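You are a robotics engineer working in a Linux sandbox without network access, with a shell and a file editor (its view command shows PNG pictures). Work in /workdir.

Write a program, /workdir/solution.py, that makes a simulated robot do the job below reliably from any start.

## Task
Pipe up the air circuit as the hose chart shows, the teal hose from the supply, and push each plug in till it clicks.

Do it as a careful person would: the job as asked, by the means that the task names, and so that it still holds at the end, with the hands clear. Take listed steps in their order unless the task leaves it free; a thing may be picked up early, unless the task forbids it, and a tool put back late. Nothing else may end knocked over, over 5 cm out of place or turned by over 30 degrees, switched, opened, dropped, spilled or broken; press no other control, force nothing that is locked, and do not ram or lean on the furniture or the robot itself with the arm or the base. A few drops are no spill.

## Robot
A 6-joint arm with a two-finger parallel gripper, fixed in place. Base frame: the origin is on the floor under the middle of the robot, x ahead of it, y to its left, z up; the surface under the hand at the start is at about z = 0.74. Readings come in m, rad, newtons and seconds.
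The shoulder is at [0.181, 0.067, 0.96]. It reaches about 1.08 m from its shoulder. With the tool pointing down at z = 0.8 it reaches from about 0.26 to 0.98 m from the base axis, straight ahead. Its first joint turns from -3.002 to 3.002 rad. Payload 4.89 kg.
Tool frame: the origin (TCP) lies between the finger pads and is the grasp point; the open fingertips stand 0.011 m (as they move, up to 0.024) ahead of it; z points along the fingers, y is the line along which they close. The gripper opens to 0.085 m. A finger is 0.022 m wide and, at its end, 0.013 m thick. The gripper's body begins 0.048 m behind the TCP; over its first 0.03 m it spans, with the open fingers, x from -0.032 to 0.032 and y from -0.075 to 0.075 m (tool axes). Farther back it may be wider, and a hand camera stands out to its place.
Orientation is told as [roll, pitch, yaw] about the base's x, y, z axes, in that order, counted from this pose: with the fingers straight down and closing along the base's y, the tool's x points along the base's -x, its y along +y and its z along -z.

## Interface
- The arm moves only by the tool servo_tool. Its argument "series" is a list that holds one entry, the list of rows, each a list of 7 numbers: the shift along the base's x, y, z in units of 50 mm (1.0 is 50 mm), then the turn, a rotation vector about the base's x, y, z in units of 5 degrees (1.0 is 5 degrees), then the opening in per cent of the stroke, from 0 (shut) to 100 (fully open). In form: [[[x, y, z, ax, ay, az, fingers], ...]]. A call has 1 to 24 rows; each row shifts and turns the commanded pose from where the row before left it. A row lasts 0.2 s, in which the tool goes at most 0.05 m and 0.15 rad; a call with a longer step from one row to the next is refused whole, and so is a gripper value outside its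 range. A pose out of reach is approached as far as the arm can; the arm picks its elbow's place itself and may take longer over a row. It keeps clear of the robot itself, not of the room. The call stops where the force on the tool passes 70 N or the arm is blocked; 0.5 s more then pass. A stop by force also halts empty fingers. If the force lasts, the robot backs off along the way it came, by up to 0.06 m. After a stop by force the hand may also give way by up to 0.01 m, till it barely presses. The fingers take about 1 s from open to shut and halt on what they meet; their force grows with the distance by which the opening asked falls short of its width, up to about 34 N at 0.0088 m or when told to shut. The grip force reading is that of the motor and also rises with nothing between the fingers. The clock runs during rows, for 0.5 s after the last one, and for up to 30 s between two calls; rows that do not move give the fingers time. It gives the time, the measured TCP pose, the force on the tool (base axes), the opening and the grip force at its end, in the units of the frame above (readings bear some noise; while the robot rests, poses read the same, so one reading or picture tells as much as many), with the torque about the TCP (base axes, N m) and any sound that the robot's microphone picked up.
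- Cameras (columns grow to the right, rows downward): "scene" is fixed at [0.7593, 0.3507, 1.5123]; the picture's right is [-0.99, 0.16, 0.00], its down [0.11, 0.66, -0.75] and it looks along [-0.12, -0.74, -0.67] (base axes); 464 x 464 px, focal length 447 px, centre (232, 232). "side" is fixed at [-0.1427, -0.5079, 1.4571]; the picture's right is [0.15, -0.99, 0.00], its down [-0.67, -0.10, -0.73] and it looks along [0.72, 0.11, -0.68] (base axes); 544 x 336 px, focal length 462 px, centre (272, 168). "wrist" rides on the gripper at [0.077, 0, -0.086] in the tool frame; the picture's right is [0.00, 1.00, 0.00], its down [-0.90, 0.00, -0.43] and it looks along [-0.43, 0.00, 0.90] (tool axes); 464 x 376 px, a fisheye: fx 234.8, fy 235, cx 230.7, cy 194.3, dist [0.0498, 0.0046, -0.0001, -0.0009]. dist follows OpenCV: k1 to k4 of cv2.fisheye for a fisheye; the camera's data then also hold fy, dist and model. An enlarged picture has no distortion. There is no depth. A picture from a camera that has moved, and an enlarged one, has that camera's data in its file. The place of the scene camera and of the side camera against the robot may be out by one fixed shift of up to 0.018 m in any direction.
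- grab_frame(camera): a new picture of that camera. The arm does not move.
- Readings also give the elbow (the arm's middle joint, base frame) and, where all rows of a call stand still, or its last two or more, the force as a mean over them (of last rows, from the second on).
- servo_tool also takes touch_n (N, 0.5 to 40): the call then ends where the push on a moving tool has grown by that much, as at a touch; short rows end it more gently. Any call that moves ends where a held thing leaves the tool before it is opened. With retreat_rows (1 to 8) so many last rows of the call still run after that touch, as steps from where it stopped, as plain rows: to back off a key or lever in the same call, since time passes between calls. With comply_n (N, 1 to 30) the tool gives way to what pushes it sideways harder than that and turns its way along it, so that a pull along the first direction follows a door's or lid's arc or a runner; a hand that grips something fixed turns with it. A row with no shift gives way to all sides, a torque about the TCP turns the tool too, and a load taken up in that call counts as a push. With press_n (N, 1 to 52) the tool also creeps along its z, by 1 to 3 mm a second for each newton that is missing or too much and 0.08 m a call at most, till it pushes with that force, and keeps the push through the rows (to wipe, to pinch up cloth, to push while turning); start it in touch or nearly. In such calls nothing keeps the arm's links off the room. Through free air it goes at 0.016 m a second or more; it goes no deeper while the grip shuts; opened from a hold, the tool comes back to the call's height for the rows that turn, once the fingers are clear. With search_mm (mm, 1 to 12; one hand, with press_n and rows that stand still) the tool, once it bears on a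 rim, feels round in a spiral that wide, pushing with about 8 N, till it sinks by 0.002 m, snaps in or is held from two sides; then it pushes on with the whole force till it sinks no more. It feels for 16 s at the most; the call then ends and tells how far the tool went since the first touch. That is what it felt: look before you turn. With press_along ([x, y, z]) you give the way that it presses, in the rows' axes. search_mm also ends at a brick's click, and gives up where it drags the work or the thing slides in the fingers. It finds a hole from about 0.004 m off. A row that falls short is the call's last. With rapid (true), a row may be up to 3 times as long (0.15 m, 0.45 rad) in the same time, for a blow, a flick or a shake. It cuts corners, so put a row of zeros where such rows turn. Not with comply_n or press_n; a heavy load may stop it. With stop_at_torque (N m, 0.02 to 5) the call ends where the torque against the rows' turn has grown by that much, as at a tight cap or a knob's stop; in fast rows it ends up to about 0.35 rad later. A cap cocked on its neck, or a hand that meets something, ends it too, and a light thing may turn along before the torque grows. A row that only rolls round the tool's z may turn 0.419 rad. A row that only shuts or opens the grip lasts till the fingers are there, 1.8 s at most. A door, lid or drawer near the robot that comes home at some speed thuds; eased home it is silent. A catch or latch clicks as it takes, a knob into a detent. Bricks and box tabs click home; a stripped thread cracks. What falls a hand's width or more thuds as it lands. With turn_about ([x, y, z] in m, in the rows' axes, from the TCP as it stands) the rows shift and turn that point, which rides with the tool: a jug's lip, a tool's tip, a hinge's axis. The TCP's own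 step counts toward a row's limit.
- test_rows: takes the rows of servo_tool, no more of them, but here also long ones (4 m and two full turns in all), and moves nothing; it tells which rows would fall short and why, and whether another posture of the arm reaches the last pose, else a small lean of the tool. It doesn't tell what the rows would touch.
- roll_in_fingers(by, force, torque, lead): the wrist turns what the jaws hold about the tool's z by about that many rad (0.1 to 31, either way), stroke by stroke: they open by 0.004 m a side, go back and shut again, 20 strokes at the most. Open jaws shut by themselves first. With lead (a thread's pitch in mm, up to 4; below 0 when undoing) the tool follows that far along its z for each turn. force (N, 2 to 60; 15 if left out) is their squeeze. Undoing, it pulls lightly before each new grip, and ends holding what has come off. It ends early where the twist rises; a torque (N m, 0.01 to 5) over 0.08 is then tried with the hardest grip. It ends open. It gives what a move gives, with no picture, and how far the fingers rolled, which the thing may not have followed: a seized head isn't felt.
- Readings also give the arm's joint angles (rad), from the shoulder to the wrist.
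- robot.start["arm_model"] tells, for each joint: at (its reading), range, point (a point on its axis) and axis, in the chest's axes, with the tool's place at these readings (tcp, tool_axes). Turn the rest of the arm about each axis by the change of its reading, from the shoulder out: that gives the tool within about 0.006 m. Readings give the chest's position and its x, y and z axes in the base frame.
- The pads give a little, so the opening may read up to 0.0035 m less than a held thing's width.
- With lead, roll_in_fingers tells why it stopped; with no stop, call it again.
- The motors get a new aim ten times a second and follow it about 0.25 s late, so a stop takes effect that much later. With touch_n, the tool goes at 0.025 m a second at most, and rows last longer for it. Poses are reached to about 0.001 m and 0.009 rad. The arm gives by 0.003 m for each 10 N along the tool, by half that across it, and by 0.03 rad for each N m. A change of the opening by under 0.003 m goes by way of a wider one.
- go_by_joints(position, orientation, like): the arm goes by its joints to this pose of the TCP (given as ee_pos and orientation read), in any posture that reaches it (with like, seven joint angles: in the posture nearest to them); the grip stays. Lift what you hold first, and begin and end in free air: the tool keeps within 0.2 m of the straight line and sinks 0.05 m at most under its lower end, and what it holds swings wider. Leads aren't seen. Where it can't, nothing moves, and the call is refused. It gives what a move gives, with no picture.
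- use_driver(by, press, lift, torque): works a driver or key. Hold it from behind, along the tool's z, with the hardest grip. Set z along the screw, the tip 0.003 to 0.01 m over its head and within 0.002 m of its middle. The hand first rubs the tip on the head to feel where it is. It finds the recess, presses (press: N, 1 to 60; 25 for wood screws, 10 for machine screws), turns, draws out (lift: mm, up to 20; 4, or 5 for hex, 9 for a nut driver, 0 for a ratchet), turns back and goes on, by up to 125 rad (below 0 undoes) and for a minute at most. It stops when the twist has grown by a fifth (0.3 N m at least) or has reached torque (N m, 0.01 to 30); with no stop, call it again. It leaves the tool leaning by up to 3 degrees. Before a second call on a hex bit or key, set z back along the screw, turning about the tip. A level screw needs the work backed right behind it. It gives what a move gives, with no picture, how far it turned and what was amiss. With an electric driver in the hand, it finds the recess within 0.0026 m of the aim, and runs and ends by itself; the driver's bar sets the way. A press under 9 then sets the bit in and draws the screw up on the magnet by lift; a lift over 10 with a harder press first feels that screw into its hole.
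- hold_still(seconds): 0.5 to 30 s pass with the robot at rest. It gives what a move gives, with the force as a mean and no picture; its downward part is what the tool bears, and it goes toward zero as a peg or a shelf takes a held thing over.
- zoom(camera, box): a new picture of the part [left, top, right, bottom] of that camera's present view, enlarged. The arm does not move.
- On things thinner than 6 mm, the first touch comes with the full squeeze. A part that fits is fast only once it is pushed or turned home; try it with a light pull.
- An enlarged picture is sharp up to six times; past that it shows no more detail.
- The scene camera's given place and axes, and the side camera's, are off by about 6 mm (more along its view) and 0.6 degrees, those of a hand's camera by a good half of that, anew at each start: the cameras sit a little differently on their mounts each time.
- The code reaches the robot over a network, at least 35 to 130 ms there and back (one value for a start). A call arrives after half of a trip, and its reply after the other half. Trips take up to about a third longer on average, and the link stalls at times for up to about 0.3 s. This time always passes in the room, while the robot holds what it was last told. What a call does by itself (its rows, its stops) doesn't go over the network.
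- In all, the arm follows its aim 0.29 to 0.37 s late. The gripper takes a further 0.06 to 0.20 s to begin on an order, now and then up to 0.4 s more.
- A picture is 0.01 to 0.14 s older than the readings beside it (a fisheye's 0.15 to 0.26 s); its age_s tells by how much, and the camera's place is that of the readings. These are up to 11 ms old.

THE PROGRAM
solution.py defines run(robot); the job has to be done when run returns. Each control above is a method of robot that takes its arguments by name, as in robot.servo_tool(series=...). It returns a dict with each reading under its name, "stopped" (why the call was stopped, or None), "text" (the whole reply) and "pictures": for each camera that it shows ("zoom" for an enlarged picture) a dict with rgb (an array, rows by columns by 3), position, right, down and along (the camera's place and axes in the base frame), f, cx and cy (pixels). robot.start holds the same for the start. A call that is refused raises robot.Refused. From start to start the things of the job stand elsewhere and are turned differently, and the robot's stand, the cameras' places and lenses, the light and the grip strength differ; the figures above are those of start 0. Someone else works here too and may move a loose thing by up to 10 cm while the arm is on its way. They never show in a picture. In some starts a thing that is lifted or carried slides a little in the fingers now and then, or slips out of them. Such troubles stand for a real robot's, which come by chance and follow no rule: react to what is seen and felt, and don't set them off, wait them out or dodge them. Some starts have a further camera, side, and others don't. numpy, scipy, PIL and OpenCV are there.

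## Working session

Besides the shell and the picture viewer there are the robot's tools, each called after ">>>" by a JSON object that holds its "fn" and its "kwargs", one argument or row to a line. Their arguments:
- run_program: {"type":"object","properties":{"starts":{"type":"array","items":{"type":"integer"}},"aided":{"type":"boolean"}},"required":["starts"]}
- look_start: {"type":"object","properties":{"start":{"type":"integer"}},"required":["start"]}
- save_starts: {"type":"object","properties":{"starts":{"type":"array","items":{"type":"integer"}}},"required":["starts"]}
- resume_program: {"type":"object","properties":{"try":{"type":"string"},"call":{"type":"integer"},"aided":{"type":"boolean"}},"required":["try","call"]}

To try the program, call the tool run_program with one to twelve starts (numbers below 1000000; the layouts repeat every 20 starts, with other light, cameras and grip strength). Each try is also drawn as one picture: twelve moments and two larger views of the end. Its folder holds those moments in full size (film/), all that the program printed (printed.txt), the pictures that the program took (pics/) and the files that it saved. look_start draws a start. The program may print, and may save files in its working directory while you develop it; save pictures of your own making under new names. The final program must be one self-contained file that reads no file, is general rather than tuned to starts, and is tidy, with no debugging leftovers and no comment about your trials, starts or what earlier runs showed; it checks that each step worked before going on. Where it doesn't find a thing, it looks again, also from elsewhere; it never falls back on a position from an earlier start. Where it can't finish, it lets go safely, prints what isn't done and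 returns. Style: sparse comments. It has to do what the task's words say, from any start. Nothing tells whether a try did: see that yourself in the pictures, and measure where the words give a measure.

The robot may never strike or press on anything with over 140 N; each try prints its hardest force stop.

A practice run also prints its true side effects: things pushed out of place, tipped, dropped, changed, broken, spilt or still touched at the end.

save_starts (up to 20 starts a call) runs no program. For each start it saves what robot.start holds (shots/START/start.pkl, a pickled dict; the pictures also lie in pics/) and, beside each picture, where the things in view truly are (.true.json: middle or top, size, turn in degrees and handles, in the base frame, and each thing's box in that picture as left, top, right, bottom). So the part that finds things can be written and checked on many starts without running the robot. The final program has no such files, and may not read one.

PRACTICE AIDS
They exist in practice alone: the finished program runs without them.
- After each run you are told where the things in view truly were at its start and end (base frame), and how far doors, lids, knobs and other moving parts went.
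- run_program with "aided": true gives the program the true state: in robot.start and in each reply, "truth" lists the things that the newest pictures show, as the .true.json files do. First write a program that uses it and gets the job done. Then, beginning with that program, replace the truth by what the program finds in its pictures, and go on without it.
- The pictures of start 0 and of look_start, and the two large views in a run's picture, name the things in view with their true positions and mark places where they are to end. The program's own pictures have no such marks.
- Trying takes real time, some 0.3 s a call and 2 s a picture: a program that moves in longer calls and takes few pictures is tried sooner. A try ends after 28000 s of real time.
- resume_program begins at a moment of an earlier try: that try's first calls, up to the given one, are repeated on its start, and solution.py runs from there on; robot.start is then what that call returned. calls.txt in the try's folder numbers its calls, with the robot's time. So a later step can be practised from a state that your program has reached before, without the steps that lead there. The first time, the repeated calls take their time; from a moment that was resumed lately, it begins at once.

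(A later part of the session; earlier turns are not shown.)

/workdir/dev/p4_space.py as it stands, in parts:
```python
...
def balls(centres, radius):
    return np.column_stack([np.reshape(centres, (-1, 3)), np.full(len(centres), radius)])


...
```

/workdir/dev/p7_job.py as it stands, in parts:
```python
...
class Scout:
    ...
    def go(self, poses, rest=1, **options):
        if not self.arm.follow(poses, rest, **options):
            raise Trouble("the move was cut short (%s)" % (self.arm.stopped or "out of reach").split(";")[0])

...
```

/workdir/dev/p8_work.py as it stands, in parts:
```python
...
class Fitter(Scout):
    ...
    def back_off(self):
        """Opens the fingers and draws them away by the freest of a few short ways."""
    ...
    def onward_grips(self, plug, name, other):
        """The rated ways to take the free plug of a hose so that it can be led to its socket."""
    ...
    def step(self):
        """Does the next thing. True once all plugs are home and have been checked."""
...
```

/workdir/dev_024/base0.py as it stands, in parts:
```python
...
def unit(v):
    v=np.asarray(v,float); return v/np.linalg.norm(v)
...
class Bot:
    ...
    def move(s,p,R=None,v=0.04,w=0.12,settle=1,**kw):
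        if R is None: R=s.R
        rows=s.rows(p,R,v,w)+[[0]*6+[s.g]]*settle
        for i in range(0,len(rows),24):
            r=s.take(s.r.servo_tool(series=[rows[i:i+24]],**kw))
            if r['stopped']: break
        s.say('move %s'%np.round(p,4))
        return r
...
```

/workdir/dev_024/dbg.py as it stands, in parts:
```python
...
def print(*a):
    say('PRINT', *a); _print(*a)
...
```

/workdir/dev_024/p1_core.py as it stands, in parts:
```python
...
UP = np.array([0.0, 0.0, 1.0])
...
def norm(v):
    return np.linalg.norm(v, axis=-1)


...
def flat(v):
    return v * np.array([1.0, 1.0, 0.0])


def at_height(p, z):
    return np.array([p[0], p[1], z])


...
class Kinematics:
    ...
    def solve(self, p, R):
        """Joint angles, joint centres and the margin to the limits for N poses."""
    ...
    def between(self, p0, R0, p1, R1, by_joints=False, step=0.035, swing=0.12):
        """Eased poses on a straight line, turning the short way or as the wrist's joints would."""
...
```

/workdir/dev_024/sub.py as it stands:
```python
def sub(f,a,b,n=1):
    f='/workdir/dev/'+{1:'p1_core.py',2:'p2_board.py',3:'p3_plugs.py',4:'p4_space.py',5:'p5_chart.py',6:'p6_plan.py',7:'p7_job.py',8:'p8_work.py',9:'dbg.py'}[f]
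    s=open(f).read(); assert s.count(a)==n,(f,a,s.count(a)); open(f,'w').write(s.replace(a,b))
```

```bash
cd /workdir && cp -r dev dev_025 && cd dev && python3 - <<'EOF'
from sub import sub
sub(8, '''    def back_off(self):
''', '''    def back_off(self, longest=0.05):
''')
sub(8, '''        ways = np.array([length * unit(lean - arm.R[:, 2]) for length in (0.05, 0.035, 0.02) for lean in leans])
        gaps = [self.space.gaps(arm.p + np.outer([0.3, 0.6, 1], way), np.array([arm.R] * 3), arm.opening, ("target",), least_margin=0).min() for way in ways]
        arm.move(arm.p + ways[np.argmax(np.minimum(gaps, 0.003) + 0.3 * norm(ways).round(3))], arm.R, step=0.015, rest=0)
''', '''        ways = np.array([longest * share * unit(lean - arm.R[:, 2]) for share in (1, 0.7, 0.4) for lean in leans])
        stops = np.linspace(0.015 / longest, 1, round(longest / 0.018))
        gaps = [self.space.gaps(arm.p + np.outer(stops, way), np.array([arm.R] * len(stops)), arm.opening, ("target",), least_margin=0).min() for way in ways]
        arm.move(arm.p + ways[np.argmax(np.minimum(gaps, 0.003) + 0.015 * (norm(ways) / longest).round(2))], arm.R, step=0.015, rest=0)

    def lift(self, rise, **options):
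        """Raises the hand, and draws it in if the arm is near the end of its reach."""
        arm = self.arm
        ends = arm.p + rise * UP - np.outer([0, 0.02, 0.05, 0.09], unit(flat(arm.p)))
        margins = arm.kin.solve(ends, np.array([arm.R] * len(ends)))[2]
        self.go(arm.kin.between(arm.p, arm.R, ends[np.argmax(np.minimum(margins, 0.05))], arm.R, step=0.012), 0, **options)
''')
sub(8, '''        self.go(arm.kin.between(arm.p, arm.R, arm.p + 0.04 * UP, arm.R, step=0.012), 0)
''', '''        self.lift(0.04)
''')
sub(8, '''        self.go(arm.kin.between(arm.p, arm.R, at_height(arm.p, max(high, arm.p[2] + 0.05)), arm.R, step=0.012), 0, touch_n=8)
''', '''        self.lift(max(high - arm.p[2], 0.05), touch_n=8)
''')
sub(8, '''        arm.move(arm.aim_p + down, step=0.005, rest=0, touch_n=3)
        self.back_off()
''', '''        arm.move(arm.aim_p + down, step=0.005, rest=0, touch_n=3)
        things["own hose"] = balls([], 0)
        self.back_off(0.1)
''')
sub(8, '''        if self.held or self.arm.stopped:
            self.back_off()
''', '''        if self.held or self.arm.stopped:
            self.back_off(0.1)
''')
sub(8, '''            things["own hose"] = balls(anchor.tail + np.outer(np.arange(0, 0.1, 0.02), UP), 0.04)
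''', '''            things["own hose"] = balls([anchor.tail + 0.02 * UP], 0.09)
''')
sub(8, '''        if not options or self.setbacks % 4 == 3:
''', '''        if not options or self.mishaps % 4 == 3:
''')
sub(8, '''        options = plug and self.setbacks % 4 < 3 and self.onward_grips(plug, name, other)
''', '''        options = plug and self.mishaps % 4 < 3 and self.onward_grips(plug, name, other)
''')
sub(8, '''        self.swing, self.tried, self.failures, self.moves = [], [], collections.Counter(), 0
''', '''        self.swing, self.tried, self.failures = [], [], collections.Counter()
        self.moves = self.mishaps = 0
''')
sub(8, '''                if self.step():
                    return True
            except''', '''                if self.step():
                    return True
                self.mishaps = 0
            except''')
sub(8, '''                self.failures[self.plan and self.plan.link] += 1
''', '''                self.mishaps += 1
                self.failures[self.plan and self.plan.link] += 1
''')
sub(8, "MOST_SETBACKS = 10", "MOST_SETBACKS = 14")
EOF
cd .. && ./build.sh && python3 dev/lint.py | grep -v "unused local"; python3 -c "
import numpy as np
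for l in (0.05,0.1): print(np.linspace(0.015/l,1,round(l/0.018)))"; cat dev/p2_board.py dev/p3_plugs.py dev/p5_chart.py
```

```text
2091 solution.py
unused def persistent_id
unused def persistent_load
attr? 2066 self __dict__
attr? 835 arm min
[0.3  0.65 1.  ]
[0.15 0.32 0.49 0.66 0.83 1.  ]


# ---------------------------------------------------------------- board

SOCKETS = {"B": (-0.045, 0.0), "A": (0.0, 0.0), "P": (0.045, 0.0), "AIR": (0.135, 0.0),
           "PULL": (-0.115, -0.09), "PUSH": (-0.015, -0.09), "OUT": (0.06, -0.09), "IN": (0.13, -0.09)}
LAYOUT = np.array([(u, v, 0.0) for u, v in SOCKETS.values()])
SOCKET_HEIGHT = 0.0725
PLATE = (-0.197, 0.178, -0.130, 0.059, -0.0425)


class Board:
    """The trainer's frame: origin in the mouth of socket A, x along the valve, y to the front."""

    def __init__(self, origin, yaw):
        self.origin, self.yaw = origin, yaw
        self.axes = turn(UP * yaw)
        self.along, self.front = self.axes[:, 0], self.axes[:, 1]
        self.sockets = dict(zip(SOCKETS, self.place(LAYOUT)))
        self.middle = self.place(LAYOUT.mean(0))
        self.table = origin[2] - SOCKET_HEIGHT

    def place(self, local):
        return self.origin + np.asarray(local, float) @ self.axes.T

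    def local(self, P):
        return (P - self.origin) @ self.axes

    def off_plate(self, P):
        return box_gap(self.local(P)[..., :2], PLATE[0:4:2], PLATE[1::2])


def plan_view(view, centre, half, z, pitch):
    """The picture laid onto a level plane, and the place of each of its pixels."""
    t = np.arange(-half, half, pitch)
    P = np.stack([*np.meshgrid(centre[0] + t, centre[1] + t), np.full((len(t), len(t)), z)], -1)
    return warp(view, P), P


def warp(view, P):
    uv = view.project(P).astype(np.float32)
    return cv2.remap(view.rgb.astype(np.float32), uv[..., 0], uv[..., 1], cv2.INTER_LINEAR)


def blueness(rgb):
    return np.clip((rgb[..., 2] - rgb[..., 1]) / (rgb[..., 2] + 25), 0, 0.45) / 0.45


def ring_candidates(view, centre, z):
    rgb, P = plan_view(view, centre, 0.36, z, 0.001)
    r = norm(np.mgrid[-16:17, -16:17].T)

    def mean_over(image, r0, r1):
        kernel = ((r >= r0) & (r <= r1)).astype(np.float32)
        return cv2.filter2D(image, -1, kernel / kernel.sum())
    blue = blueness(rgb)
    ring = mean_over(blue, 4.5, 7.5)
    hole = 1 - (mean_over(rgb[..., 2], 0, 2.5) + 5) / (mean_over(rgb[..., 2], 4.5, 7.5) + 5)
    score = ring - 1.5 * mean_over(blue, 11, 15) + 0.5 * np.minimum(hole, 0.4) * (ring > 0.2)
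    peaks = (score == ndimage.maximum_filter(score, 25)) & (score > 0.2) & (hole > 0.04)
    return P[peaks], score[peaks]


def spot_board(view, centre):
    """The board whose sockets best match the blue rings in a view from above, or None."""
    P, score = ring_candidates(view, centre, centre[2])
    best, board = 2.5, None
    for i, j in itertools.permutations(range(len(P)), 2):
        if abs(norm(P[i] - P[j]) - norm(LAYOUT[2] - LAYOUT[0])) < 0.008:
            guess = Board((P[i] + P[j]) / 2, azimuth(P[j] - P[i]))
            near = norm(guess.place(LAYOUT)[:, None] - P) < 0.005 + 0.1 * norm(LAYOUT)[:, None]
            if near.any(1).sum() >= 6 and (score * near).max(1).sum() > best:
                best, board = (score * near).max(1).sum(), guess
    return board


def ring_centre(view, near, reach):
    """Pixel of the middle of the socket mouth close to a point, or None."""
    pitch = 0.00025
    if not view.inside(view.project(near), 8) or view.depth(near) < 0.05:
        return None
    rgb, P = plan_view(view, near, reach + 0.008, near[2], pitch)
    r = norm(np.mgrid[-28:29, -28:29].T) * pitch
    collar, mouth = (r > 0.0046) & (r < 0.0066), r < 0.0040
    kernel = (collar / collar.sum() - mouth / mouth.sum()).astype(np.float32)
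    score = cv2.matchTemplate(blueness(rgb), kernel, cv2.TM_CCORR)
    _, best, _, (j, i) = cv2.minMaxLoc(score)
    if best < 0.3 or not (0 < i < score.shape[0] - 1 and 0 < j < score.shape[1] - 1):
        return None
    di, dj = ndimage.center_of_mass(np.clip(score - 0.8 * best, 0, None))
    return view.project(P[28, 28] + pitch * np.array([dj, di, 0]))


def reading_offset(views):
    """Shift from the frame of the camera's stated place to that of the tool readings."""
    A = np.vstack([np.hstack([v.tool_R, np.eye(3)]) for v in views])
    b = np.concatenate([v.tool_p - v.given_at for v in views])
    return np.linalg.lstsq(A, b, rcond=None)[0][3:]


def calibrate(views, board, mount):
    """Fits the board's place and the camera's mount to the socket rings in the views."""
    for reach in (0.014, 0.004):
        for v in views:
            v.set_mount(mount)
        seen = [(v, k, ring_centre(v, s, reach)) for v in views for k, s in enumerate(board.place(LAYOUT))]
        seen = [o for o in seen if o[2] is not None]
        if len(seen) < 6:
            raise Trouble("too few sockets in sight")

        def misfit(x):
            for v in views:
                v.set_mount(np.r_[x[:6], mount[6:]])
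            S = Board(x[6:9], x[9]).place(LAYOUT)
            return np.r_[np.ravel([(v.project(S[k]) - uv) / 0.25 for v, k, uv in seen]), x[:3] / 0.004, x[3:6] / 0.008]
        x = least_squares(misfit, np.r_[mount[:6], board.origin, board.yaw], loss="soft_l1", x_scale=0.001).x
        error = norm(misfit(x)[:-6].reshape(-1, 2)) * 0.25
        board, mount = Board(x[6:9], x[9]), np.r_[x[:6], mount[6:]]
    return board, mount, error


# ---------------------------------------------------------------- plugs and hoses in pictures

PLUG_RADIUS, BODY, TIP, TAIL = 0.0075, 0.013, 0.026, 0.019
HOSE_RADIUS, HOSE_LENGTH, HOSE_STEP = 0.003, 0.288, 0.005
LIGHT, DARK, WARM, YELLOW, TEAL, COOL = range(6)
HOSE_CHANNELS = {"yellow": (YELLOW, WARM), "teal": (TEAL, COOL)}


class Plug:
    """Middle of the black body, direction of the tip, and the hose as far as it is known."""

    def __init__(self, centre, way, colour=None, score=0.0, hose=None):
        self.centre, self.way, self.colour, self.score = centre, way, colour, score
        self.tip, self.tail = centre + TIP * way, centre - TAIL * way
        self.hose = self.tail - np.outer(np.arange(0, 0.03, HOSE_STEP), way) if hose is None else hose
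        self.mate, self.views = None, []

    def side(self):
        """The direction across the plug that its hose curls to."""
        return frame(self.way, self.hose[len(self.hose) * 3 // 4] - self.tail + 1e-6)[:, 0]

    def bend(self, wrist):
        """Angle from the wrist to that side, anticlockwise once the plug points down."""
        return np.arctan2(np.cross(self.side(), wrist) @ self.way, self.side() @ frame(self.way, wrist)[:, 0])

    def turned(self, angle, origin=0):
        R = turn(UP * angle)
        return Plug(origin + R @ self.centre, R @ self.way, self.colour, hose=origin + self.hose @ R.T)

    def drawn_to(self, centre, way=None):
        """The plug at another place, its hose following less and less toward the other end."""
        plug = Plug(centre, self.way if way is None else way, self.colour)
        plug.hose = self.hose + np.outer(np.linspace(1, 0, len(self.hose)), plug.tail - self.tail)
        return plug


def ramp(x, low, high):
    return np.clip((x - low) / (high - low), 0, 1)


def colour_maps(view, grey):
    """Channels of a picture, with the table's grey as the white point."""
    c = view.rgb.astype(np.float32) / np.float32(grey)
    r, g, b, top = c[..., 0], c[..., 1], c[..., 2], c.max(-1)
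    warm = (np.minimum(r, 1.3 * g) - b) / (top + 0.15)
    cool = (np.minimum(g, b) - r) / (top + 0.1) * ramp(g / (b + 0.02), 0.6, 0.72)
    yellow, teal = ramp(warm, 0.18, 0.42), ramp(cool, 0.12, 0.32)
    yellow = np.maximum(yellow, cv2.dilate(yellow, np.ones((5, 5))) * ramp(top, 1.15, 1.4) * ramp(warm, 0.0, 0.08))
    dark = ramp(top, 0.62, 0.42) * (1 - np.maximum(yellow, teal))
    return np.dstack([np.log(c.mean(-1) + 0.25), dark, np.maximum(warm, 0), yellow, teal, np.maximum(cool, 0)])


def plug_probes(colour, gap):
    """Weighted sample points on a plug: along, across, toward the camera as seen from behind
    and from ahead, channel, weight. Edges are pairs of points that far (mm) to either side."""
    hue, tint = HOSE_CHANNELS[colour]
    areas, edges = [], []

    def edge(s, a, behind, ahead, ds, da, channel, weight):
        for k in (1, -1):
            edges.append((s + k * gap * ds, a + k * gap * da, behind, ahead, channel, k * weight))
    for side in (1, -1):
        for s in (-10, -5, 0, 5, 10):
            areas.append((s, 4.5 * side, 6, 6, DARK, 0.025))
            edge(s, 7.45 * side, 0, 0, 0, side, LIGHT, 0.04)
        for s in (-15, -17.5):
            areas.append((s, 3 * side, 5, 5, YELLOW, 0.06))
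            edge(s, 5.9 * side, 0, 0, 0, side, WARM, -0.05)
        for s in (-22, -25, -28):
            areas += [(s, side, 3, 3, hue, 0.04), (s, 7 * side, 0, 0, hue, -0.03)]
            edge(s, 3 * side, 0, 0, 0, side, tint, -0.05)
        for s in (16, 20):
            areas.append((s, side, 3, 3, DARK, -0.03))
        areas.append((0, 4 * side, 6, 6, YELLOW, -0.05))
        edge(12.9, 1.5 * side, 6.6, 3.2, 1, 0, LIGHT, 0.05)
        edge(12.8, 5.2 * side, 4.6, -4.6, 1, 0, LIGHT, 0.04)
        for a in (1, 3.5):
            edge(-13, a * side, 5.5 - a / 3, 6.8 - a / 4, -1, 0, WARM, 0.07)
    return np.array(areas), np.array(edges)


def probe_values(view, centres, ways, probes):
    sight = unit(view.at - centres)
    across = unit(np.cross(ways, sight))
    toward = np.cross(across, ways)
    lift = np.where(1000 * np.sum((view.at - centres) * ways, 1)[:, None] < probes[:, 0], probes[:, 2], probes[:, 3])
    P = centres[:, None] + 0.001 * (probes[:, :1] * ways[:, None] + probes[:, 1:2] * across[:, None] + lift[..., None] * toward[:, None])
    return sample(view.maps, view.project(P), probes[:, 4].astype(int)) * probes[:, 5]


def match_plug(views, centres, ways, colour, gap):
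    """How well each view shows a plug at each of these poses."""
    probes = np.vstack(plug_probes(colour, gap))
    return np.array([probe_values(v, centres, ways, probes).sum(1) for v in views])


def outline_probes():
    """Points on a plug's outline as in plug_probes, with the normal and the sign of the step in light, if known."""
    rows = [(s, 3.43, 0, 0, 0, 1, 0) for s in (15.5, 16.3, 17.1, 17.9, 18.7, 19.5, 23, 23.8)]
    rows += [(26.2, 0.7, 2, -2, 1, 0, 0), (25.4, 3.05, 0, 0, 0.6, 0.8, 0), (-18.8, 4.2, -3, 3, -1, 0, 0), (-18.8, 1.2, 2.8, 5.2, -1, 0, 0)]
    rows += [(13, a, np.sqrt(6.6 ** 2 - a * a), np.sqrt(3.43 ** 2 - a * a), 1, 0, 1) for a in (0.5, 1.5, 2.5)]
    rows += [(13, a, np.sqrt(6.6 ** 2 - a * a), -np.sqrt(6.6 ** 2 - a * a), 1, 0, 1) for a in (4.3, 5.3)]
    rows += [(-13.45, a, np.sqrt(5.8 ** 2 - a * a), np.sqrt(5.4 ** 2 - a * a), -1, 0, 1) for a in (0.8, 2.2, 3.6)]
    rows += [(s, 2.98, 0, 0, 0, 1, 0) for s in (-20.3, -21.3)] + [(12.6, 7.05, 0, 0, 0.7, 0.7, 1), (-12.6, 6.85, 0, 0, -0.7, 0.7, 1)]
    rows += [(s, 7.35, 0, 0, 0, 1, 1) for s in (3, 5, 7, 9, 11)]
    return np.array([np.multiply(row, [1, side, 1, 1, 1, side, 1]) for row in rows for side in (1, -1)])


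def match_held(view, centres, ways, colour, gap):
    """How well a close view shows the outline of a plug, given in the tool frame, where the pads leave it clear."""
    rim = outline_probes()
    P = centres[:, None] + 0.001 * rim[:, :1] * ways[:, None]
    clear = (np.abs(rim[:, 1]) < 7.2) | (np.cross(P - CAMERA_AT, [PAD_HALF, 0, PAD_END] - CAMERA_AT)[..., 1] > 0)
    centres, ways = view.tool_p + centres @ view.tool_R.T, ways @ view.tool_R.T
    outer, inner = (probe_values(view, centres, ways, np.column_stack([rim[:, :2] + k * rim[:, 4:6], rim[:, 2:4], [(LIGHT, 1)] * len(rim)]))
                    for k in (gap, -gap))
    step = np.where(rim[:, 6], outer - inner, np.abs(outer - inner))
    areas = plug_probes(colour, gap)[0]
    return 0.03 * np.sum(clear * step / np.sqrt(np.abs(step) + 0.03), 1) + probe_values(view, centres, ways, areas).sum(1)


def agreed(values):
    """Mean over the views, the worst of them counting less: something may stand in the way there."""
    weights = np.clip(np.arange(len(values)) + 2 - len(values) / 2, 0, 1)
    return np.tensordot(weights / weights.sum(), np.sort(values, 0), 1)


def maximise(score, spread, rounds=10, count=160):
    """Cross-entropy search round zero."""
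    rng = np.random.default_rng(0)
    mean, cov = np.zeros(len(spread)), np.diag(np.square(spread))
    for _ in range(rounds):
        x = rng.multivariate_normal(mean, cov, count)
        best = x[np.argsort(-score(x))[:count // 8]]
        cov = 0.75 * (best - mean).T @ (best - mean) / len(best) + 0.25 * cov
        mean = best.mean(0)
    return mean


def refine_plug(views, plug, shift=0.002, tilt=0.15):
    """Best fit near a plug's pose. One that lies level in a single view keeps its height."""
    free = np.array([1, 1, len(views) > 1 or plug.way[2] != 0], float)
    pixel = 1000 * min(v.depth(plug.centre) / v.f for v in views)
    centre, way = plug.centre, plug.way
    for gap, scale in ((max(1.5, pixel), 1.0), (max(0.5, 0.8 * pixel), 0.3)):
        def poses(x):
            return centre + x[..., :3] * free, unit(way + x[..., 3:] * free)

        def score(x):
            return agreed(match_plug(views, *poses(x), plug.colour, gap)) - 2 * (x[:, 3:] @ way) ** 2
        centre, way = poses(maximise(score, scale * np.repeat([shift, tilt], 3)))
    return Plug(centre, way, plug.colour, agreed(match_plug(views, centre[None], way[None], plug.colour, max(1.5, pixel)))[0])


def refine_held(view, held):
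    """The plug in the tool frame as a close picture shows it. Depth and tilt show little, so they change reluctantly."""
    slant, sight = np.arctan2(held.way[0], held.way[2]), unit(held.centre - CAMERA_AT)
    axes = np.array([np.cross([0, 1, 0], sight), sight, [0, 1, 0]])

    def poses(x):
        tilt = slant + x[..., 3]
        return held.centre + x[..., :3] @ axes, np.stack([np.sin(tilt), 0 * tilt, np.cos(tilt)], -1)

    def score(x, gap):
        return match_held(view, *poses(x), held.colour, gap) - 0.2 * np.tanh(norm(x / [0.03, 0.012, 0.01, 0.3]))
    grid = np.array(list(itertools.product(np.arange(-0.014, 0.018, 0.001), np.arange(-0.021, 0.016, 0.003), [0], np.arange(-0.6, 0.7, 0.15))))
    rough, fits = score(grid, 0.9), []
    for _ in range(4):
        x = grid[rough.argmax()]
        rough[norm((grid - x) / [0.004, 0.008, 1, 0.35]) < 1] = -9
        for gap, spread in ((0.5, [0.0007, 0.003, 0.0005, 0.1]), (0.22, [0.0002, 0.0015, 0.0001, 0.05])):
            x = x + maximise(lambda d: score(x + d, gap), spread, 8)
        fits.append(x)
    x = max(fits, key=lambda x: score(x[None], 0.22)[0])
    centre, way = poses(x)
    return Plug(centre * [1, 0, 1], way, held.colour, match_held(view, centre[None], way[None], held.colour, 0.22)[0])


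def directions(count):
    k = np.arange(count) + 0.5
    z, a = 1 - 2 * k / count, 2.39996 * k
    return np.column_stack([np.sqrt(1 - z * z) * np.cos(a), np.sqrt(1 - z * z) * np.sin(a), z])


def find_plugs(views, places, ways, colours, most=6, least=0.62):
    """Plugs whose brass nut lies at one of the places, best first."""
    def seen(P, channel):
        return agreed([sample(v.maps, v.project(P), channel) * v.inside(v.project(P)) for v in views])
    nuts = places[seen(places, YELLOW) > 0.55]
    near_dark = agreed([sample(cv2.dilate(v.maps[..., DARK], np.ones((k, k))), v.project(nuts))
                        for v in views for k in [int(0.016 * v.f / v.depth(places.mean(0))) | 1]])
    nuts = nuts[near_dark > 0.6]
    nuts = nuts[::len(nuts) // 6000 + 1]
    body = seen(nuts[:, None] + 0.009 * ways, DARK) + seen(nuts[:, None] + 0.022 * ways, DARK)
    guesses = []
    for colour in colours:
        rough = body + seen(nuts[:, None] - 0.009 * ways, HOSE_CHANNELS[colour][0])
        order = np.argsort(-rough, axis=None)[:24000 // len(views)]
        i, j = np.unravel_index(order[rough.flat[order] > 1.9], rough.shape)
        centres = nuts[i] + 0.016 * ways[j]
        scores = agreed(match_plug(views, centres, ways[j], colour, 2.0))
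        guesses += [(s, c, w, colour) for s, c, w in zip(scores, centres, ways[j]) if s > least - 0.2]
    tried, plugs = [], []
    for _, centre, way, colour in sorted(guesses, key=lambda g: -g[0]):
        if len(tried) < 2 * most and all(norm(centre - c) > 0.009 for c in tried):
            tried.append(centre)
            plugs.append(refine_plug(views, Plug(centre, way, colour)))
    plugs.sort(key=lambda p: -p.score)
    return [p for k, p in enumerate(plugs) if p.score > least and all(norm(p.centre - q.centre) > 0.011 for q in plugs[:k])][:most]


def trace_hose(views, plug, ends):
    """Follows a hose from its plug. Gives the line, and (cost, line) for each of the ends that it reaches."""
    step, hue = HOSE_STEP, HOSE_CHANNELS[plug.colour][0]
    maps = [np.maximum(v.maps[..., hue], 0.6 * v.maps[..., YELLOW + TEAL - hue]) for v in views]
    if len(views) == 1:
        bends = np.column_stack([np.linspace(-0.6, 0.6, 11), np.zeros(11)])
    else:
        bends = np.array([(0, 0)] + [(r * np.cos(a + 3 * r), r * np.sin(a + 3 * r)) for r in (0.13, 0.29, 0.52) for a in np.arange(6) * np.pi / 3])
    paths, ahead, costs = plug.tail[None, None], -plug.way[None], np.zeros(1)
    line, reached, spread = plug.hose, {}, np.reshape([-0.002, 0, 0.002], (3, 1, 1))
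    for k in range(int(1.2 * HOSE_LENGTH / step)):
        left = unit(np.cross(UP + 1e-3 * (len(views) - 1), ahead))
        ahead = unit(ahead[:, None] + bends[:, :1] * left[:, None] + bends[:, 1:] * np.cross(ahead, left)[:, None]).reshape(-1, 3)
        heads = np.repeat(paths[:, -1], len(bends), 0) + step * ahead
        on = [sample(shown, v.project(heads + spread * unit(np.cross(v.at - heads, ahead)))).mean(0) for v, shown in zip(views, maps)]
        costs = (costs[:, None] + 2 * norm(bends) ** 2).ravel() + min(len(views), 3) ** 0.5 * (1 - np.mean(on, 0))
        order = np.argsort(costs)[:800]
        cells = np.round(np.column_stack([heads[order] / 0.0015, ahead[order] / 0.15]))
        keep = order[np.sort(np.unique(cells, axis=0, return_index=True)[1])[:150]]
        paths = np.concatenate([paths[keep // len(bends)], heads[keep, None]], 1)
        ahead, costs = ahead[keep], costs[keep]
        if costs[0] > 8 + 0.4 * k:
            break
        if costs[0] < 2 + (0.2 if len(views) == 1 else 0.33) * k and k * step < HOSE_LENGTH:
            line = paths[0]
        for end in ends if k * step > 0.85 * HOSE_LENGTH else []:
            total = costs + 10 * (1 - ahead @ end.way) + (norm(paths[:, -1] - end.tail) / 0.003) ** 2
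            if total.min() < reached.get(end, (24,))[0]:
                reached[end] = total.min(), paths[total.argmin()]
    return line, reached


def clearly_seen(views, line, colour):
    """For each point of a line: whether the views leave no doubt that the hose runs there."""
    on = agreed([sample(v.maps, v.project(line), HOSE_CHANNELS[colour][0]) for v in views])
    return ndimage.uniform_filter1d(on, 5) > 0.85


def with_hoses(views, plugs):
    """Those of the plugs that have a hose on them, paired up where both ends show."""
    pairs, kept = [], []
    for plug in plugs:
        plug.views = views
        plug.hose, reached = trace_hose(views, plug, [p for p in plugs if p is not plug and p.colour == plug.colour])
        pairs += [(cost - 20 * (plug.score + end.score), line, plug, end) for end, (cost, line) in reached.items()]

    def is_new(plug, line):
        return plug not in kept and all(np.mean(norm(line[:, None] - p.hose).min(1) < 0.004) < 0.4 for p in kept)
    for _, line, a, b in sorted(pairs, key=lambda pair: pair[0]):
        if is_new(a, line) and is_new(b, line):
            a.mate, b.mate, a.hose, b.hose = b, a, line, line[::-1]
            kept += [a, b]
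    for plug in plugs:
        if plug.score > 0.9 and len(plug.hose) > 30 and is_new(plug, plug.hose):
            kept.append(plug)
    return kept


# ---------------------------------------------------------------- chart and table

CHART_DOTS = LAYOUT * [1.03, 1.17, 0]
CHART_SHEET = np.array([(-0.215, -0.197, 0.0), (0.206, 0.104, 0.0)])
CHART_SLOPE, CHART_DOT_HEIGHT = np.radians(60), 0.094


def chart_dots(view, board):
    """Pixels of the chart's port dots in the order of the board's sockets, or None."""
    _, _, stats, blobs = cv2.connectedComponentsWithStats(np.uint8(blueness(view.rgb.astype(np.float32)) > 0.55))
    w, h, area = stats[:, 2:].T
    blobs = blobs[(area > 20) & (area < 500) & (area > 0.6 * w * h) & (np.maximum(w, h) < 1.8 * np.minimum(w, h))]
    blobs = blobs[norm(blobs[:, None] - view.project(board.place(LAYOUT))).min(1) > 15][:14]
    for four in itertools.permutations(blobs, 4):
        H = cv2.getPerspectiveTransform(np.float32(LAYOUT[[0, 3, 7, 4], :2]), np.float32(four))
        miss = norm(cv2.perspectiveTransform(LAYOUT[None, :, :2], H)[0][:, None] - blobs)
        if miss.min(1).max() < 2 and len(set(miss.argmin(1))) == len(LAYOUT):
            return blobs[miss.argmin(1)]
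    return None


def read_chart(view, board):
    """The links as (socket, socket, colour), the chart as balls, and its corners."""
    dots = chart_dots(view, board)
    if dots is None:
        raise Trouble("the hose chart is not in sight")

    def place(x, local):
        return at_height(x, board.table + CHART_DOT_HEIGHT) + local @ (turn(UP * x[2]) @ turn([-CHART_SLOPE, 0, 0])).T
    x = least_squares(lambda x: (view.project(place(x, CHART_DOTS)) - dots).ravel(), [*board.place([0, -0.3, 0])[:2], board.yaw]).x
    s = np.linspace(0.18, 0.82, 25)[:, None]
    drawn = []
    for (i, a), (j, b) in itertools.combinations(enumerate(CHART_DOTS), 2):
        bows = np.linspace(-0.06, 0.06, 61)[:, None, None] * unit(np.cross(UP, b - a))
        uv = view.project(place(x, a + s * (b - a) + 4 * s * (1 - s) * bows))
        drawn += [(sample(view.maps, uv, hue).mean(1).max(), i, j, colour) for colour, (hue, _) in HOSE_CHANNELS.items()]
    links, names = [], list(SOCKETS)
    for cover, i, j, colour in sorted(drawn, reverse=True):
        if cover > 0.6 and not any({names[i], names[j]} & set(link) for link in links):
            links.append((names[i], names[j], colour))
    if 2 * len(links) < len(SOCKETS):
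        raise Trouble("could not read every line of the hose chart")
    face = place(x, shell(*CHART_SHEET, 0.02))
    edge = face[np.abs(np.abs((face - face.mean(0)) @ heading(x[2])) - np.ptp(CHART_SHEET[:, 0]) / 2) < 0.001]
    sides = [at_height(p, z) for p in edge for z in np.arange(board.table, p[2], 0.025)]
    body = np.vstack([face, sides])
    return links, balls(body, 0.016), np.vstack([body, body - [0, 0, 1] * (body - board.table) - 0.06 * heading(x[2] + np.pi / 2)])


def table_grey(view, board):
    u, v = np.meshgrid(np.arange(-0.3, 0.3, 0.005), np.arange(PLATE[3] + 0.02, PLATE[3] + 0.09, 0.005))
    uv = view.project(board.place(np.stack([u, v, 0 * u - SOCKET_HEIGHT], -1)))
    return np.array([np.median(sample(view.rgb, uv[view.inside(uv)], c)) for c in range(3)])


def outline_mask(view, bodies, grow):
    mask = np.zeros(view.rgb.shape[:2], np.uint8)
    for P in bodies:
        P = P[view.depth(P) > 0.01]
        if len(P):
            cv2.fillConvexPoly(mask, cv2.convexHull(np.int32(np.clip(view.project(P), -3000, 3000))), 1)
    return cv2.dilate(mask, np.ones((grow, grow))) > 0


class Table:
    """Which parts of the table round the board have been seen bare, and which hold bulky things."""

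    def __init__(self, board):
        self.board = board
        self.u, self.v = np.meshgrid(np.arange(-0.8, 0.8, 0.005), np.arange(REAR, 0.35, 0.005))
        self.places = board.place(np.stack([self.u, self.v, 0 * self.u - SOCKET_HEIGHT], -1))
        self.bare, self.covered = np.zeros((2, *self.u.shape), bool)

    def note(self, view, known):
        uv = view.project(self.places)
        fingers = view.tool_p + hand_corners(view.opening)[:8] @ view.tool_R.T
        seen = view.inside(uv) & (sample(np.float32(outline_mask(view, [*known, *fingers], 9)), uv) < 0.5)
        light = np.exp(sample(view.maps, uv, LIGHT)) - 0.25
        odd = (light < 0.68) | (light > 1.45) | (sample(view.maps, uv, WARM) > 0.15)
        bulky = ndimage.binary_opening(odd & seen, np.ones((9, 9)))
        self.bare |= seen & ~ndimage.binary_dilation(bulky, iterations=3)
        self.covered |= bulky

    def bulky_things(self):
        """Their height is not known, so they count as tall. The floor lies beyond the front edge."""
        solid = self.covered & ~self.bare & (self.v < 0)
        rim = solid & ~ndimage.binary_erosion(solid) & ndimage.binary_dilation(self.bare, iterations=6)
        feet = self.places[rim]
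        feet = feet[np.unique(np.round(feet[:, :2] / 0.025), axis=0, return_index=True)[1]]
        return balls((feet[:, None] + np.outer(np.arange(0, 0.34, 0.03), UP)).reshape(-1, 3), 0.025)

    def room_at(self, P):
        """Distance from points to the nearest place that is not bare table."""
        local = self.board.local(P)
        cells = np.stack([local[..., 0] - self.u[0, 0], local[..., 1] - self.v[0, 0]], -1) / 0.005
        return sample(0.005 * ndimage.distance_transform_edt(self.bare), cells)
```

>>> {"fn": "run_program", "kwargs": {
  "starts": [43,44,45,47,48,49,50,54,56,42]
}}

```text
start 43: the program ran to its end; ended at 902 s after 327 calls; force stops 0; side effects: none; picture: runs/026_start43/film.png
truly, at the start (base frame, m): teal hose middle [0.719, -0.193, 0.752]; hose plug middle [0.679, -0.116, 0.748], turned 13.0 degrees; hose plug middle [0.659, -0.13, 0.749], turned 56.0 degrees; yellow hose middle [0.803, -0.081, 0.744]; hose plug middle [0.805, 0.014, 0.747], turned -163.0 degrees; hose plug middle [0.749, -0.002, 0.747], turned -163.0 degrees; yellow hose middle [0.303, -0.509, 0.744]; hose plug middle [0.323, -0.416, 0.747], turned -174.0 degrees; hose plug middle [0.263, -0.423, 0.747], turned -174.0 degrees; yellow hose middle [0.356, -0.682, 0.744]; hose plug middle [0.325, -0.592, 0.747], turned -142.0 degrees; hose plug middle [0.277, -0.629, 0.747], turned -142.0 degrees
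truly, at the end (base frame, m): teal hose middle [0.603, -0.26, 0.908]; hose plug middle [0.636, -0.219, 0.822], turned 92.0 degrees; hose plug middle [0.572, -0.283, 0.822], turned 153.0 degrees; yellow hose middle [0.622, -0.307, 0.905]; hose plug middle [0.696, -0.286, 0.822], turned -162.0 degrees; hose plug middle [0.541, -0.315, 0.822], turned -71.0 degrees; yellow hose middle [0.522, -0.407, 0.907]; hose plug middle [0.523, -0.46, 0.822], turned 70.0 degrees; hose plug middle [0.509, -0.347, 0.822], turned -61.0 degrees; yellow hose middle [0.621, -0.362, 0.911]; hose plug middle [0.594, -0.389, 0.822], turned 24.0 degrees; hose plug middle [0.647, -0.336, 0.822], turned -70.0 degrees
All hoses are plugged in as the chart shows.
real 1236 s, cpu 201 s, pics 69, seated 8

start 44: the program ran to its end; ended at 1155 s after 357 calls; force stops 0; side effects: none; picture: runs/026_start44/film.png
truly, at the start (base frame, m): teal hose middle [0.736, -0.158, 0.744]; hose plug middle [0.667, -0.091, 0.747], turned -116.0 degrees; hose plug middle [0.641, -0.145, 0.747], turned -116.0 degrees; yellow hose middle [0.853, -0.348, 0.744]; hose plug middle [0.828, -0.256, 0.747], turned -146.0 degrees; hose plug middle [0.778, -0.289, 0.747], turned -146.0 degrees; yellow hose middle [0.364, -0.548, 0.745]; hose plug middle [0.296, -0.479, 0.748], turned -118.0 degrees; hose plug middle [0.27, -0.535, 0.747], turned -117.0 degrees; yellow hose middle [0.405, -0.753, 0.744]; hose plug middle [0.342, -0.681, 0.747], turned -121.0 degrees; hose plug middle [0.311, -0.733, 0.747], turned -121.0 degrees
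truly, at the end (base frame, m): teal hose middle [0.736, -0.158, 0.744]; hose plug middle [0.667, -0.091, 0.747], turned -116.0 degrees; hose plug middle [0.641, -0.145, 0.747], turned -116.0 degrees; yellow hose middle [0.853, -0.348, 0.744]; hose plug middle [0.828, -0.256, 0.747], turned -146.0 degrees; hose plug middle [0.778, -0.289, 0.747], turned -146.0 degrees; yellow hose middle [0.626, -0.418, 0.89]; hose plug middle [0.623, -0.423, 0.791], turned -134.0 degrees; hose plug middle [0.594, -0.459, 0.822], turned -136.0 degrees; yellow hose middle [0.405, -0.753, 0.744]; hose plug middle [0.342, -0.681, 0.747], turned -121.0 degrees; hose plug middle [0.311, -0.733, 0.747], turned -121.0 degrees; hose chart middle [0.676, -0.659, 0.873], turned -120.0 degrees
Not done: the yellow hose from PUSH to OUT.
Not done: the yellow hose from A to IN.
Not done: the yellow hose from B to PULL.
Not done: the teal hose from P to AIR.
real 1531 s, cpu 307 s, pics 72, seated 1

start 45: the program ran to its end; ended at 596 s after 235 calls; force stops 0; side effects: none; picture: runs/026_start45/film.png
truly, at the start (base frame, m): teal hose middle [0.684, -0.192, 0.744]; hose plug middle [0.652, -0.105, 0.747], turned -141.0 degrees; hose plug middle [0.602, -0.139, 0.747], turned -140.0 degrees; yellow hose middle [0.868, -0.262, 0.744]; hose plug middle [0.802, -0.193, 0.747], turned -118.0 degrees; hose plug middle [0.773, -0.246, 0.747], turned -118.0 degrees; yellow hose middle [0.307, -0.602, 0.744]; hose plug middle [0.262, -0.518, 0.747], turned -133.0 degrees; hose plug middle [0.221, -0.561, 0.747], turned -133.0 degrees; yellow hose middle [0.326, -0.726, 0.744]; hose plug middle [0.278, -0.644, 0.747], turned -131.0 degrees; hose plug middle [0.238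, -0.689, 0.747], turned -131.0 degrees
truly, at the end (base frame, m): teal hose middle [0.605, -0.325, 0.911]; hose plug middle [0.637, -0.29, 0.822], turned 140.0 degrees; hose plug middle [0.572, -0.353, 0.822], turned -171.0 degrees; yellow hose middle [0.523, -0.472, 0.91]; hose plug middle [0.51, -0.417, 0.822], turned -80.0 degrees; hose plug middle [0.523, -0.53, 0.822], turned -32.0 degrees; yellow hose middle [0.619, -0.433, 0.911]; hose plug middle [0.594, -0.46, 0.822], turned 29.0 degrees; hose plug middle [0.647, -0.407, 0.822], turned -70.0 degrees; yellow hose middle [0.625, -0.379, 0.904]; hose plug middle [0.696, -0.357, 0.822], turned -148.0 degrees; hose plug middle [0.541, -0.385, 0.822], turned -53.0 degrees; hose chart middle [0.772, -0.647, 0.873], turned -144.0 degrees
All hoses are plugged in as the chart shows.
real 912 s, cpu 132 s, pics 51, seated 8

start 47: the program ran to its end; ended at 932 s after 338 calls; force stops 0; side effects: none; picture: runs/026_start47/film.png
truly, at the start (base frame, m): teal hose middle [0.786, -0.161, 0.744]; hose plug middle [0.708, -0.117, 0.747], turned -109.0 degrees; hose plug middle [0.688, -0.173, 0.747], turned -108.0 degrees; yellow hose middle [1.053, -0.191, 0.744]; hose plug middle [1.02, -0.101, 0.747], turned -142.0 degrees; hose plug middle [0.973, -0.138, 0.747], turned -142.0 degrees; yellow hose middle [0.514, -0.546, 0.759]; hose plug middle [0.431, -0.498, 0.747], turned -96.0 degrees; hose plug middle [0.423, -0.558, 0.748], turned -97.0 degrees; yellow hose middle [0.4, -0.536, 0.744]; hose plug middle [0.343, -0.459, 0.747], turned -126.0 degrees; hose plug middle [0.308, -0.507, 0.747], turned -126.0 degrees
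truly, at the end (base frame, m): teal hose middle [0.71, -0.297, 0.909]; hose plug middle [0.679, -0.318, 0.822], turned 141.0 degrees; hose plug middle [0.743, -0.254, 0.822], turned 68.0 degrees; yellow hose middle [0.626, -0.437, 0.91]; hose plug middle [0.615, -0.382, 0.822], turned -87.0 degrees; hose plug middle [0.629, -0.495, 0.822], turned -36.0 degrees; yellow hose middle [0.727, -0.341, 0.901]; hose plug middle [0.802, -0.322, 0.822], turned -132.0 degrees; hose plug middle [0.647, -0.35, 0.822], turned -43.0 degrees; yellow hose middle [0.724, -0.396, 0.912]; hose plug middle [0.7, -0.424, 0.822], turned 54.0 degrees; hose plug middle [0.753, -0.372, 0.822], turned -60.0 degrees
Setback: the fingers met something on their way in
All hoses are plugged in as the chart shows.
real 1344 s, cpu 231 s, pics 71, seated 8

start 48: the program ran to its end; ended at 700 s after 255 calls; force stops 0; side effects: none; picture: runs/026_start48/film.png
truly, at the start (base frame, m): teal hose middle [0.678, -0.102, 0.748]; hose plug middle [0.63, -0.081, 0.747], turned -137.0 degrees; hose plug middle [0.585, -0.121, 0.747], turned -137.0 degrees; yellow hose middle [0.937, -0.11, 0.744]; hose plug middle [0.864, -0.048, 0.747], turned -112.0 degrees; hose plug middle [0.842, -0.104, 0.747], turned -112.0 degrees; yellow hose middle [0.394, -0.424, 0.744]; hose plug middle [0.384, -0.328, 0.747], turned -139.0 degrees; hose plug middle [0.339, -0.368, 0.747], turned -139.0 degrees; yellow hose middle [0.309, -0.49, 0.744]; hose plug middle [0.258, -0.408, 0.747], turned -130.0 degrees; hose plug middle [0.22, -0.455, 0.747], turned -130.0 degrees
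truly, at the end (base frame, m): teal hose middle [0.686, -0.207, 0.875]; hose plug middle [0.671, -0.184, 0.822], turned -145.0 degrees; hose plug middle [0.608, -0.247, 0.822], turned -171.0 degrees; yellow hose middle [0.558, -0.372, 0.906]; hose plug middle [0.558, -0.424, 0.822], turned 70.0 degrees; hose plug middle [0.544, -0.312, 0.822], turned -69.0 degrees; yellow hose middle [0.641, -0.257, 0.886]; hose plug middle [0.577, -0.279, 0.822], turned -173.0 degrees; hose plug middle [0.731, -0.251, 0.822], turned 78.0 degrees; yellow hose middle [0.654, -0.328, 0.911]; hose plug middle [0.629, -0.353, 0.822], turned 34.0 degrees; hose plug middle [0.682, -0.301, 0.822], turned -69.0 degrees
All hoses are plugged in as the chart shows.
real 1073 s, cpu 180 s, pics 54, seated 8

start 49: the program ran to its end; ended at 583 s after 231 calls; force stops 0; side effects: none; picture: runs/026_start49/film.png
truly, at the start (base frame, m): teal hose middle [0.808, -0.061, 0.744]; hose plug middle [0.784, 0.032, 0.747], turned -147.0 degrees; hose plug middle [0.734, -0.001, 0.747], turned -147.0 degrees; yellow hose middle [0.918, 0.006, 0.744]; hose plug middle [0.868, 0.087, 0.747], turned -130.0 degrees; hose plug middle [0.829, 0.041, 0.747], turned -130.0 degrees; yellow hose middle [0.443, -0.44, 0.744]; hose plug middle [0.401, -0.354, 0.747], turned -135.0 degrees; hose plug middle [0.358, -0.396, 0.747], turned -135.0 degrees; yellow hose middle [0.416, -0.567, 0.744]; hose plug middle [0.344, -0.504, 0.747], turned -113.0 degrees; hose plug middle [0.321, -0.559, 0.747], turned -113.0 degrees
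truly, at the end (base frame, m): teal hose middle [0.711, -0.218, 0.911]; hose plug middle [0.743, -0.184, 0.822], turned 170.0 degrees; hose plug middle [0.679, -0.247, 0.822], turned 172.0 degrees; yellow hose middle [0.627, -0.365, 0.91]; hose plug middle [0.615, -0.311, 0.822], turned -83.0 degrees; hose plug middle [0.63, -0.424, 0.822], turned -22.0 degrees; yellow hose middle [0.727, -0.328, 0.912]; hose plug middle [0.753, -0.3, 0.822], turned -126.0 degrees; hose plug middle [0.7, -0.353, 0.822], turned 180.0 degrees; yellow hose middle [0.728, -0.271, 0.903]; hose plug middle [0.647, -0.279, 0.822], turned 149.0 degrees; hose plug middle [0.802, -0.25, 0.822], turned 36.0 degrees
All hoses are plugged in as the chart shows.
real 888 s, cpu 130 s, pics 50, seated 8

start 50: the program ran to its end; ended at 685 s after 244 calls; force stops 0; side effects: none; picture: runs/026_start50/film.png
truly, at the start (base frame, m): teal hose middle [0.697, -0.049, 0.744]; hose plug middle [0.693, 0.047, 0.747], turned -159.0 degrees; hose plug middle [0.637, 0.025, 0.747], turned -159.0 degrees; yellow hose middle [0.904, 0.0, 0.744]; hose plug middle [0.824, 0.053, 0.747], turned -105.0 degrees; hose plug middle [0.808, -0.005, 0.747], turned -105.0 degrees; yellow hose middle [0.395, -0.491, 0.748]; hose plug middle [0.341, -0.409, 0.747], turned -117.0 degrees; hose plug middle [0.313, -0.462, 0.747], turned -117.0 degrees; yellow hose middle [0.453, -0.604, 0.744]; hose plug middle [0.444, -0.504, 0.747], turned -137.0 degrees; hose plug middle [0.401, -0.545, 0.747], turned -136.0 degrees
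truly, at the end (base frame, m): teal hose middle [0.606, -0.183, 0.911]; hose plug middle [0.636, -0.149, 0.822], turned -134.0 degrees; hose plug middle [0.573, -0.212, 0.822], turned -172.0 degrees; yellow hose middle [0.521, -0.33, 0.91]; hose plug middle [0.509, -0.276, 0.822], turned -82.0 degrees; hose plug middle [0.523, -0.389, 0.822], turned -33.0 degrees; yellow hose middle [0.621, -0.277, 0.909]; hose plug middle [0.594, -0.318, 0.822], turned -161.0 degrees; hose plug middle [0.647, -0.265, 0.822], turned 91.0 degrees; yellow hose middle [0.622, -0.22, 0.898]; hose plug middle [0.542, -0.244, 0.822], turned -161.0 degrees; hose plug middle [0.696, -0.216, 0.822], turned 60.0 degrees; hose chart middle [0.692, -0.541, 0.873], turned -139.0 degrees
Setback: the move was cut short (stopped in row 1: the held thing left the tool)
All hoses are plugged in as the chart shows.
real 1120 s, cpu 190 s, pics 53, seated 8

start 54: the program ran to its end; ended at 744 s after 263 calls; force stops 0; side effects: none; picture: runs/026_start54/film.png
truly, at the start (base frame, m): teal hose middle [0.769, -0.087, 0.744]; hose plug middle [0.756, -0.001, 0.747], turned -165.0 degrees; hose plug middle [0.698, -0.017, 0.747], turned -165.0 degrees; yellow hose middle [0.91, -0.061, 0.744]; hose plug middle [0.915, 0.034, 0.747], turned -164.0 degrees; hose plug middle [0.857, 0.018, 0.747], turned -164.0 degrees; yellow hose middle [0.27, -0.366, 0.744]; hose plug middle [0.254, -0.272, 0.747], turned -152.0 degrees; hose plug middle [0.201, -0.3, 0.747], turned -152.0 degrees; yellow hose middle [0.302, -0.477, 0.744]; hose plug middle [0.23, -0.415, 0.747], turned -112.0 degrees; hose plug middle [0.207, -0.47, 0.747], turned -112.0 degrees
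truly, at the end (base frame, m): teal hose middle [0.59, -0.11, 0.908]; hose plug middle [0.572, -0.141, 0.822], turned 8.0 degrees; hose plug middle [0.636, -0.078, 0.823], turned -119.0 degrees; yellow hose middle [0.52, -0.262, 0.904]; hose plug middle [0.523, -0.318, 0.822], turned -23.0 degrees; hose plug middle [0.509, -0.206, 0.822], turned -60.0 degrees; yellow hose middle [0.619, -0.221, 0.911]; hose plug middle [0.594, -0.247, 0.822], turned 40.0 degrees; hose plug middle [0.647, -0.195, 0.822], turned -69.0 degrees; yellow hose middle [0.624, -0.167, 0.902]; hose plug middle [0.541, -0.173, 0.822], turned 163.0 degrees; hose plug middle [0.696, -0.145, 0.822], turned 38.0 degrees
All hoses are plugged in as the chart shows.
real 1108 s, cpu 175 s, pics 55, seated 8

start 56: the program ran to its end; ended at 784 s after 289 calls; force stops 0; side effects: none; picture: runs/026_start56/film.png
truly, at the start (base frame, m): teal hose middle [0.59, -0.209, 0.745]; hose plug middle [0.562, -0.122, 0.747], turned -151.0 degrees; hose plug middle [0.509, -0.151, 0.747], turned -151.0 degrees; yellow hose middle [0.822, -0.301, 0.744]; hose plug middle [0.821, -0.205, 0.747], turned -161.0 degrees; hose plug middle [0.764, -0.224, 0.747], turned -161.0 degrees; yellow hose middle [0.306, -0.552, 0.744]; hose plug middle [0.221, -0.502, 0.747], turned -99.0 degrees; hose plug middle [0.23, -0.526, 0.747], turned -110.0 degrees; yellow hose middle [0.329, -0.797, 0.744]; hose plug middle [0.265, -0.726, 0.747], turned -120.0 degrees; hose plug middle [0.235, -0.778, 0.747], turned -120.0 degrees
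truly, at the end (base frame, m): teal hose middle [0.523, -0.322, 0.909]; hose plug middle [0.502, -0.353, 0.822], turned 13.0 degrees; hose plug middle [0.566, -0.29, 0.822], turned -89.0 degrees; yellow hose middle [0.553, -0.378, 0.903]; hose plug middle [0.471, -0.385, 0.822], turned 159.0 degrees; hose plug middle [0.625, -0.357, 0.822], turned 31.0 degrees; yellow hose middle [0.45, -0.48, 0.903]; hose plug middle [0.438, -0.418, 0.822], turned 92.0 degrees; hose plug middle [0.452, -0.53, 0.822], turned -113.0 degrees; yellow hose middle [0.549, -0.429, 0.912]; hose plug middle [0.523, -0.46, 0.822], turned -10.0 degrees; hose plug middle [0.576, -0.406, 0.822], turned 15.0 degrees
All hoses are plugged in as the chart shows.
real 1151 s, cpu 183 s, pics 60, seated 8

start 42: the program ran to its end; ended at 840 s after 304 calls; force stops 0; side effects: none; picture: runs/026_start42/film.png
truly, at the start (base frame, m): teal hose middle [0.705, -0.001, 0.751]; hose plug middle [0.62, 0.048, 0.747], turned -96.0 degrees; hose plug middle [0.613, -0.012, 0.747], turned -96.0 degrees; yellow hose middle [0.748, -0.016, 0.744]; hose plug middle [0.748, 0.079, 0.747], turned -162.0 degrees; hose plug middle [0.691, 0.061, 0.747], turned -162.0 degrees; yellow hose middle [0.319, -0.426, 0.744]; hose plug middle [0.321, -0.33, 0.747], turned -149.0 degrees; hose plug middle [0.271, -0.362, 0.747], turned -148.0 degrees; yellow hose middle [0.32, -0.571, 0.744]; hose plug middle [0.252, -0.504, 0.747], turned -116.0 degrees; hose plug middle [0.225, -0.558, 0.747], turned -116.0 degrees
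truly, at the end (base frame, m): teal hose middle [0.561, -0.212, 0.911]; hose plug middle [0.601, -0.183, 0.822], turned 150.0 degrees; hose plug middle [0.537, -0.246, 0.823], turned -136.0 degrees; yellow hose middle [0.585, -0.269, 0.903]; hose plug middle [0.506, -0.279, 0.822], turned 146.0 degrees; hose plug middle [0.661, -0.25, 0.822], turned 48.0 degrees; yellow hose middle [0.496, -0.355, 0.897]; hose plug middle [0.489, -0.424, 0.822], turned 83.0 degrees; hose plug middle [0.474, -0.311, 0.822], turned -41.0 degrees; yellow hose middle [0.598, -0.333, 0.903]; hose plug middle [0.559, -0.353, 0.822], turned -91.0 degrees; hose plug middle [0.612, -0.301, 0.822], turned 98.0 degrees
Setback: the move was cut short (stopped in row 1: the held thing left the tool)
Setback: the plug is not where it was seen
All hoses are plugged in as the chart shows.
real 1290 s, cpu 213 s, pics 65, seated 8
```

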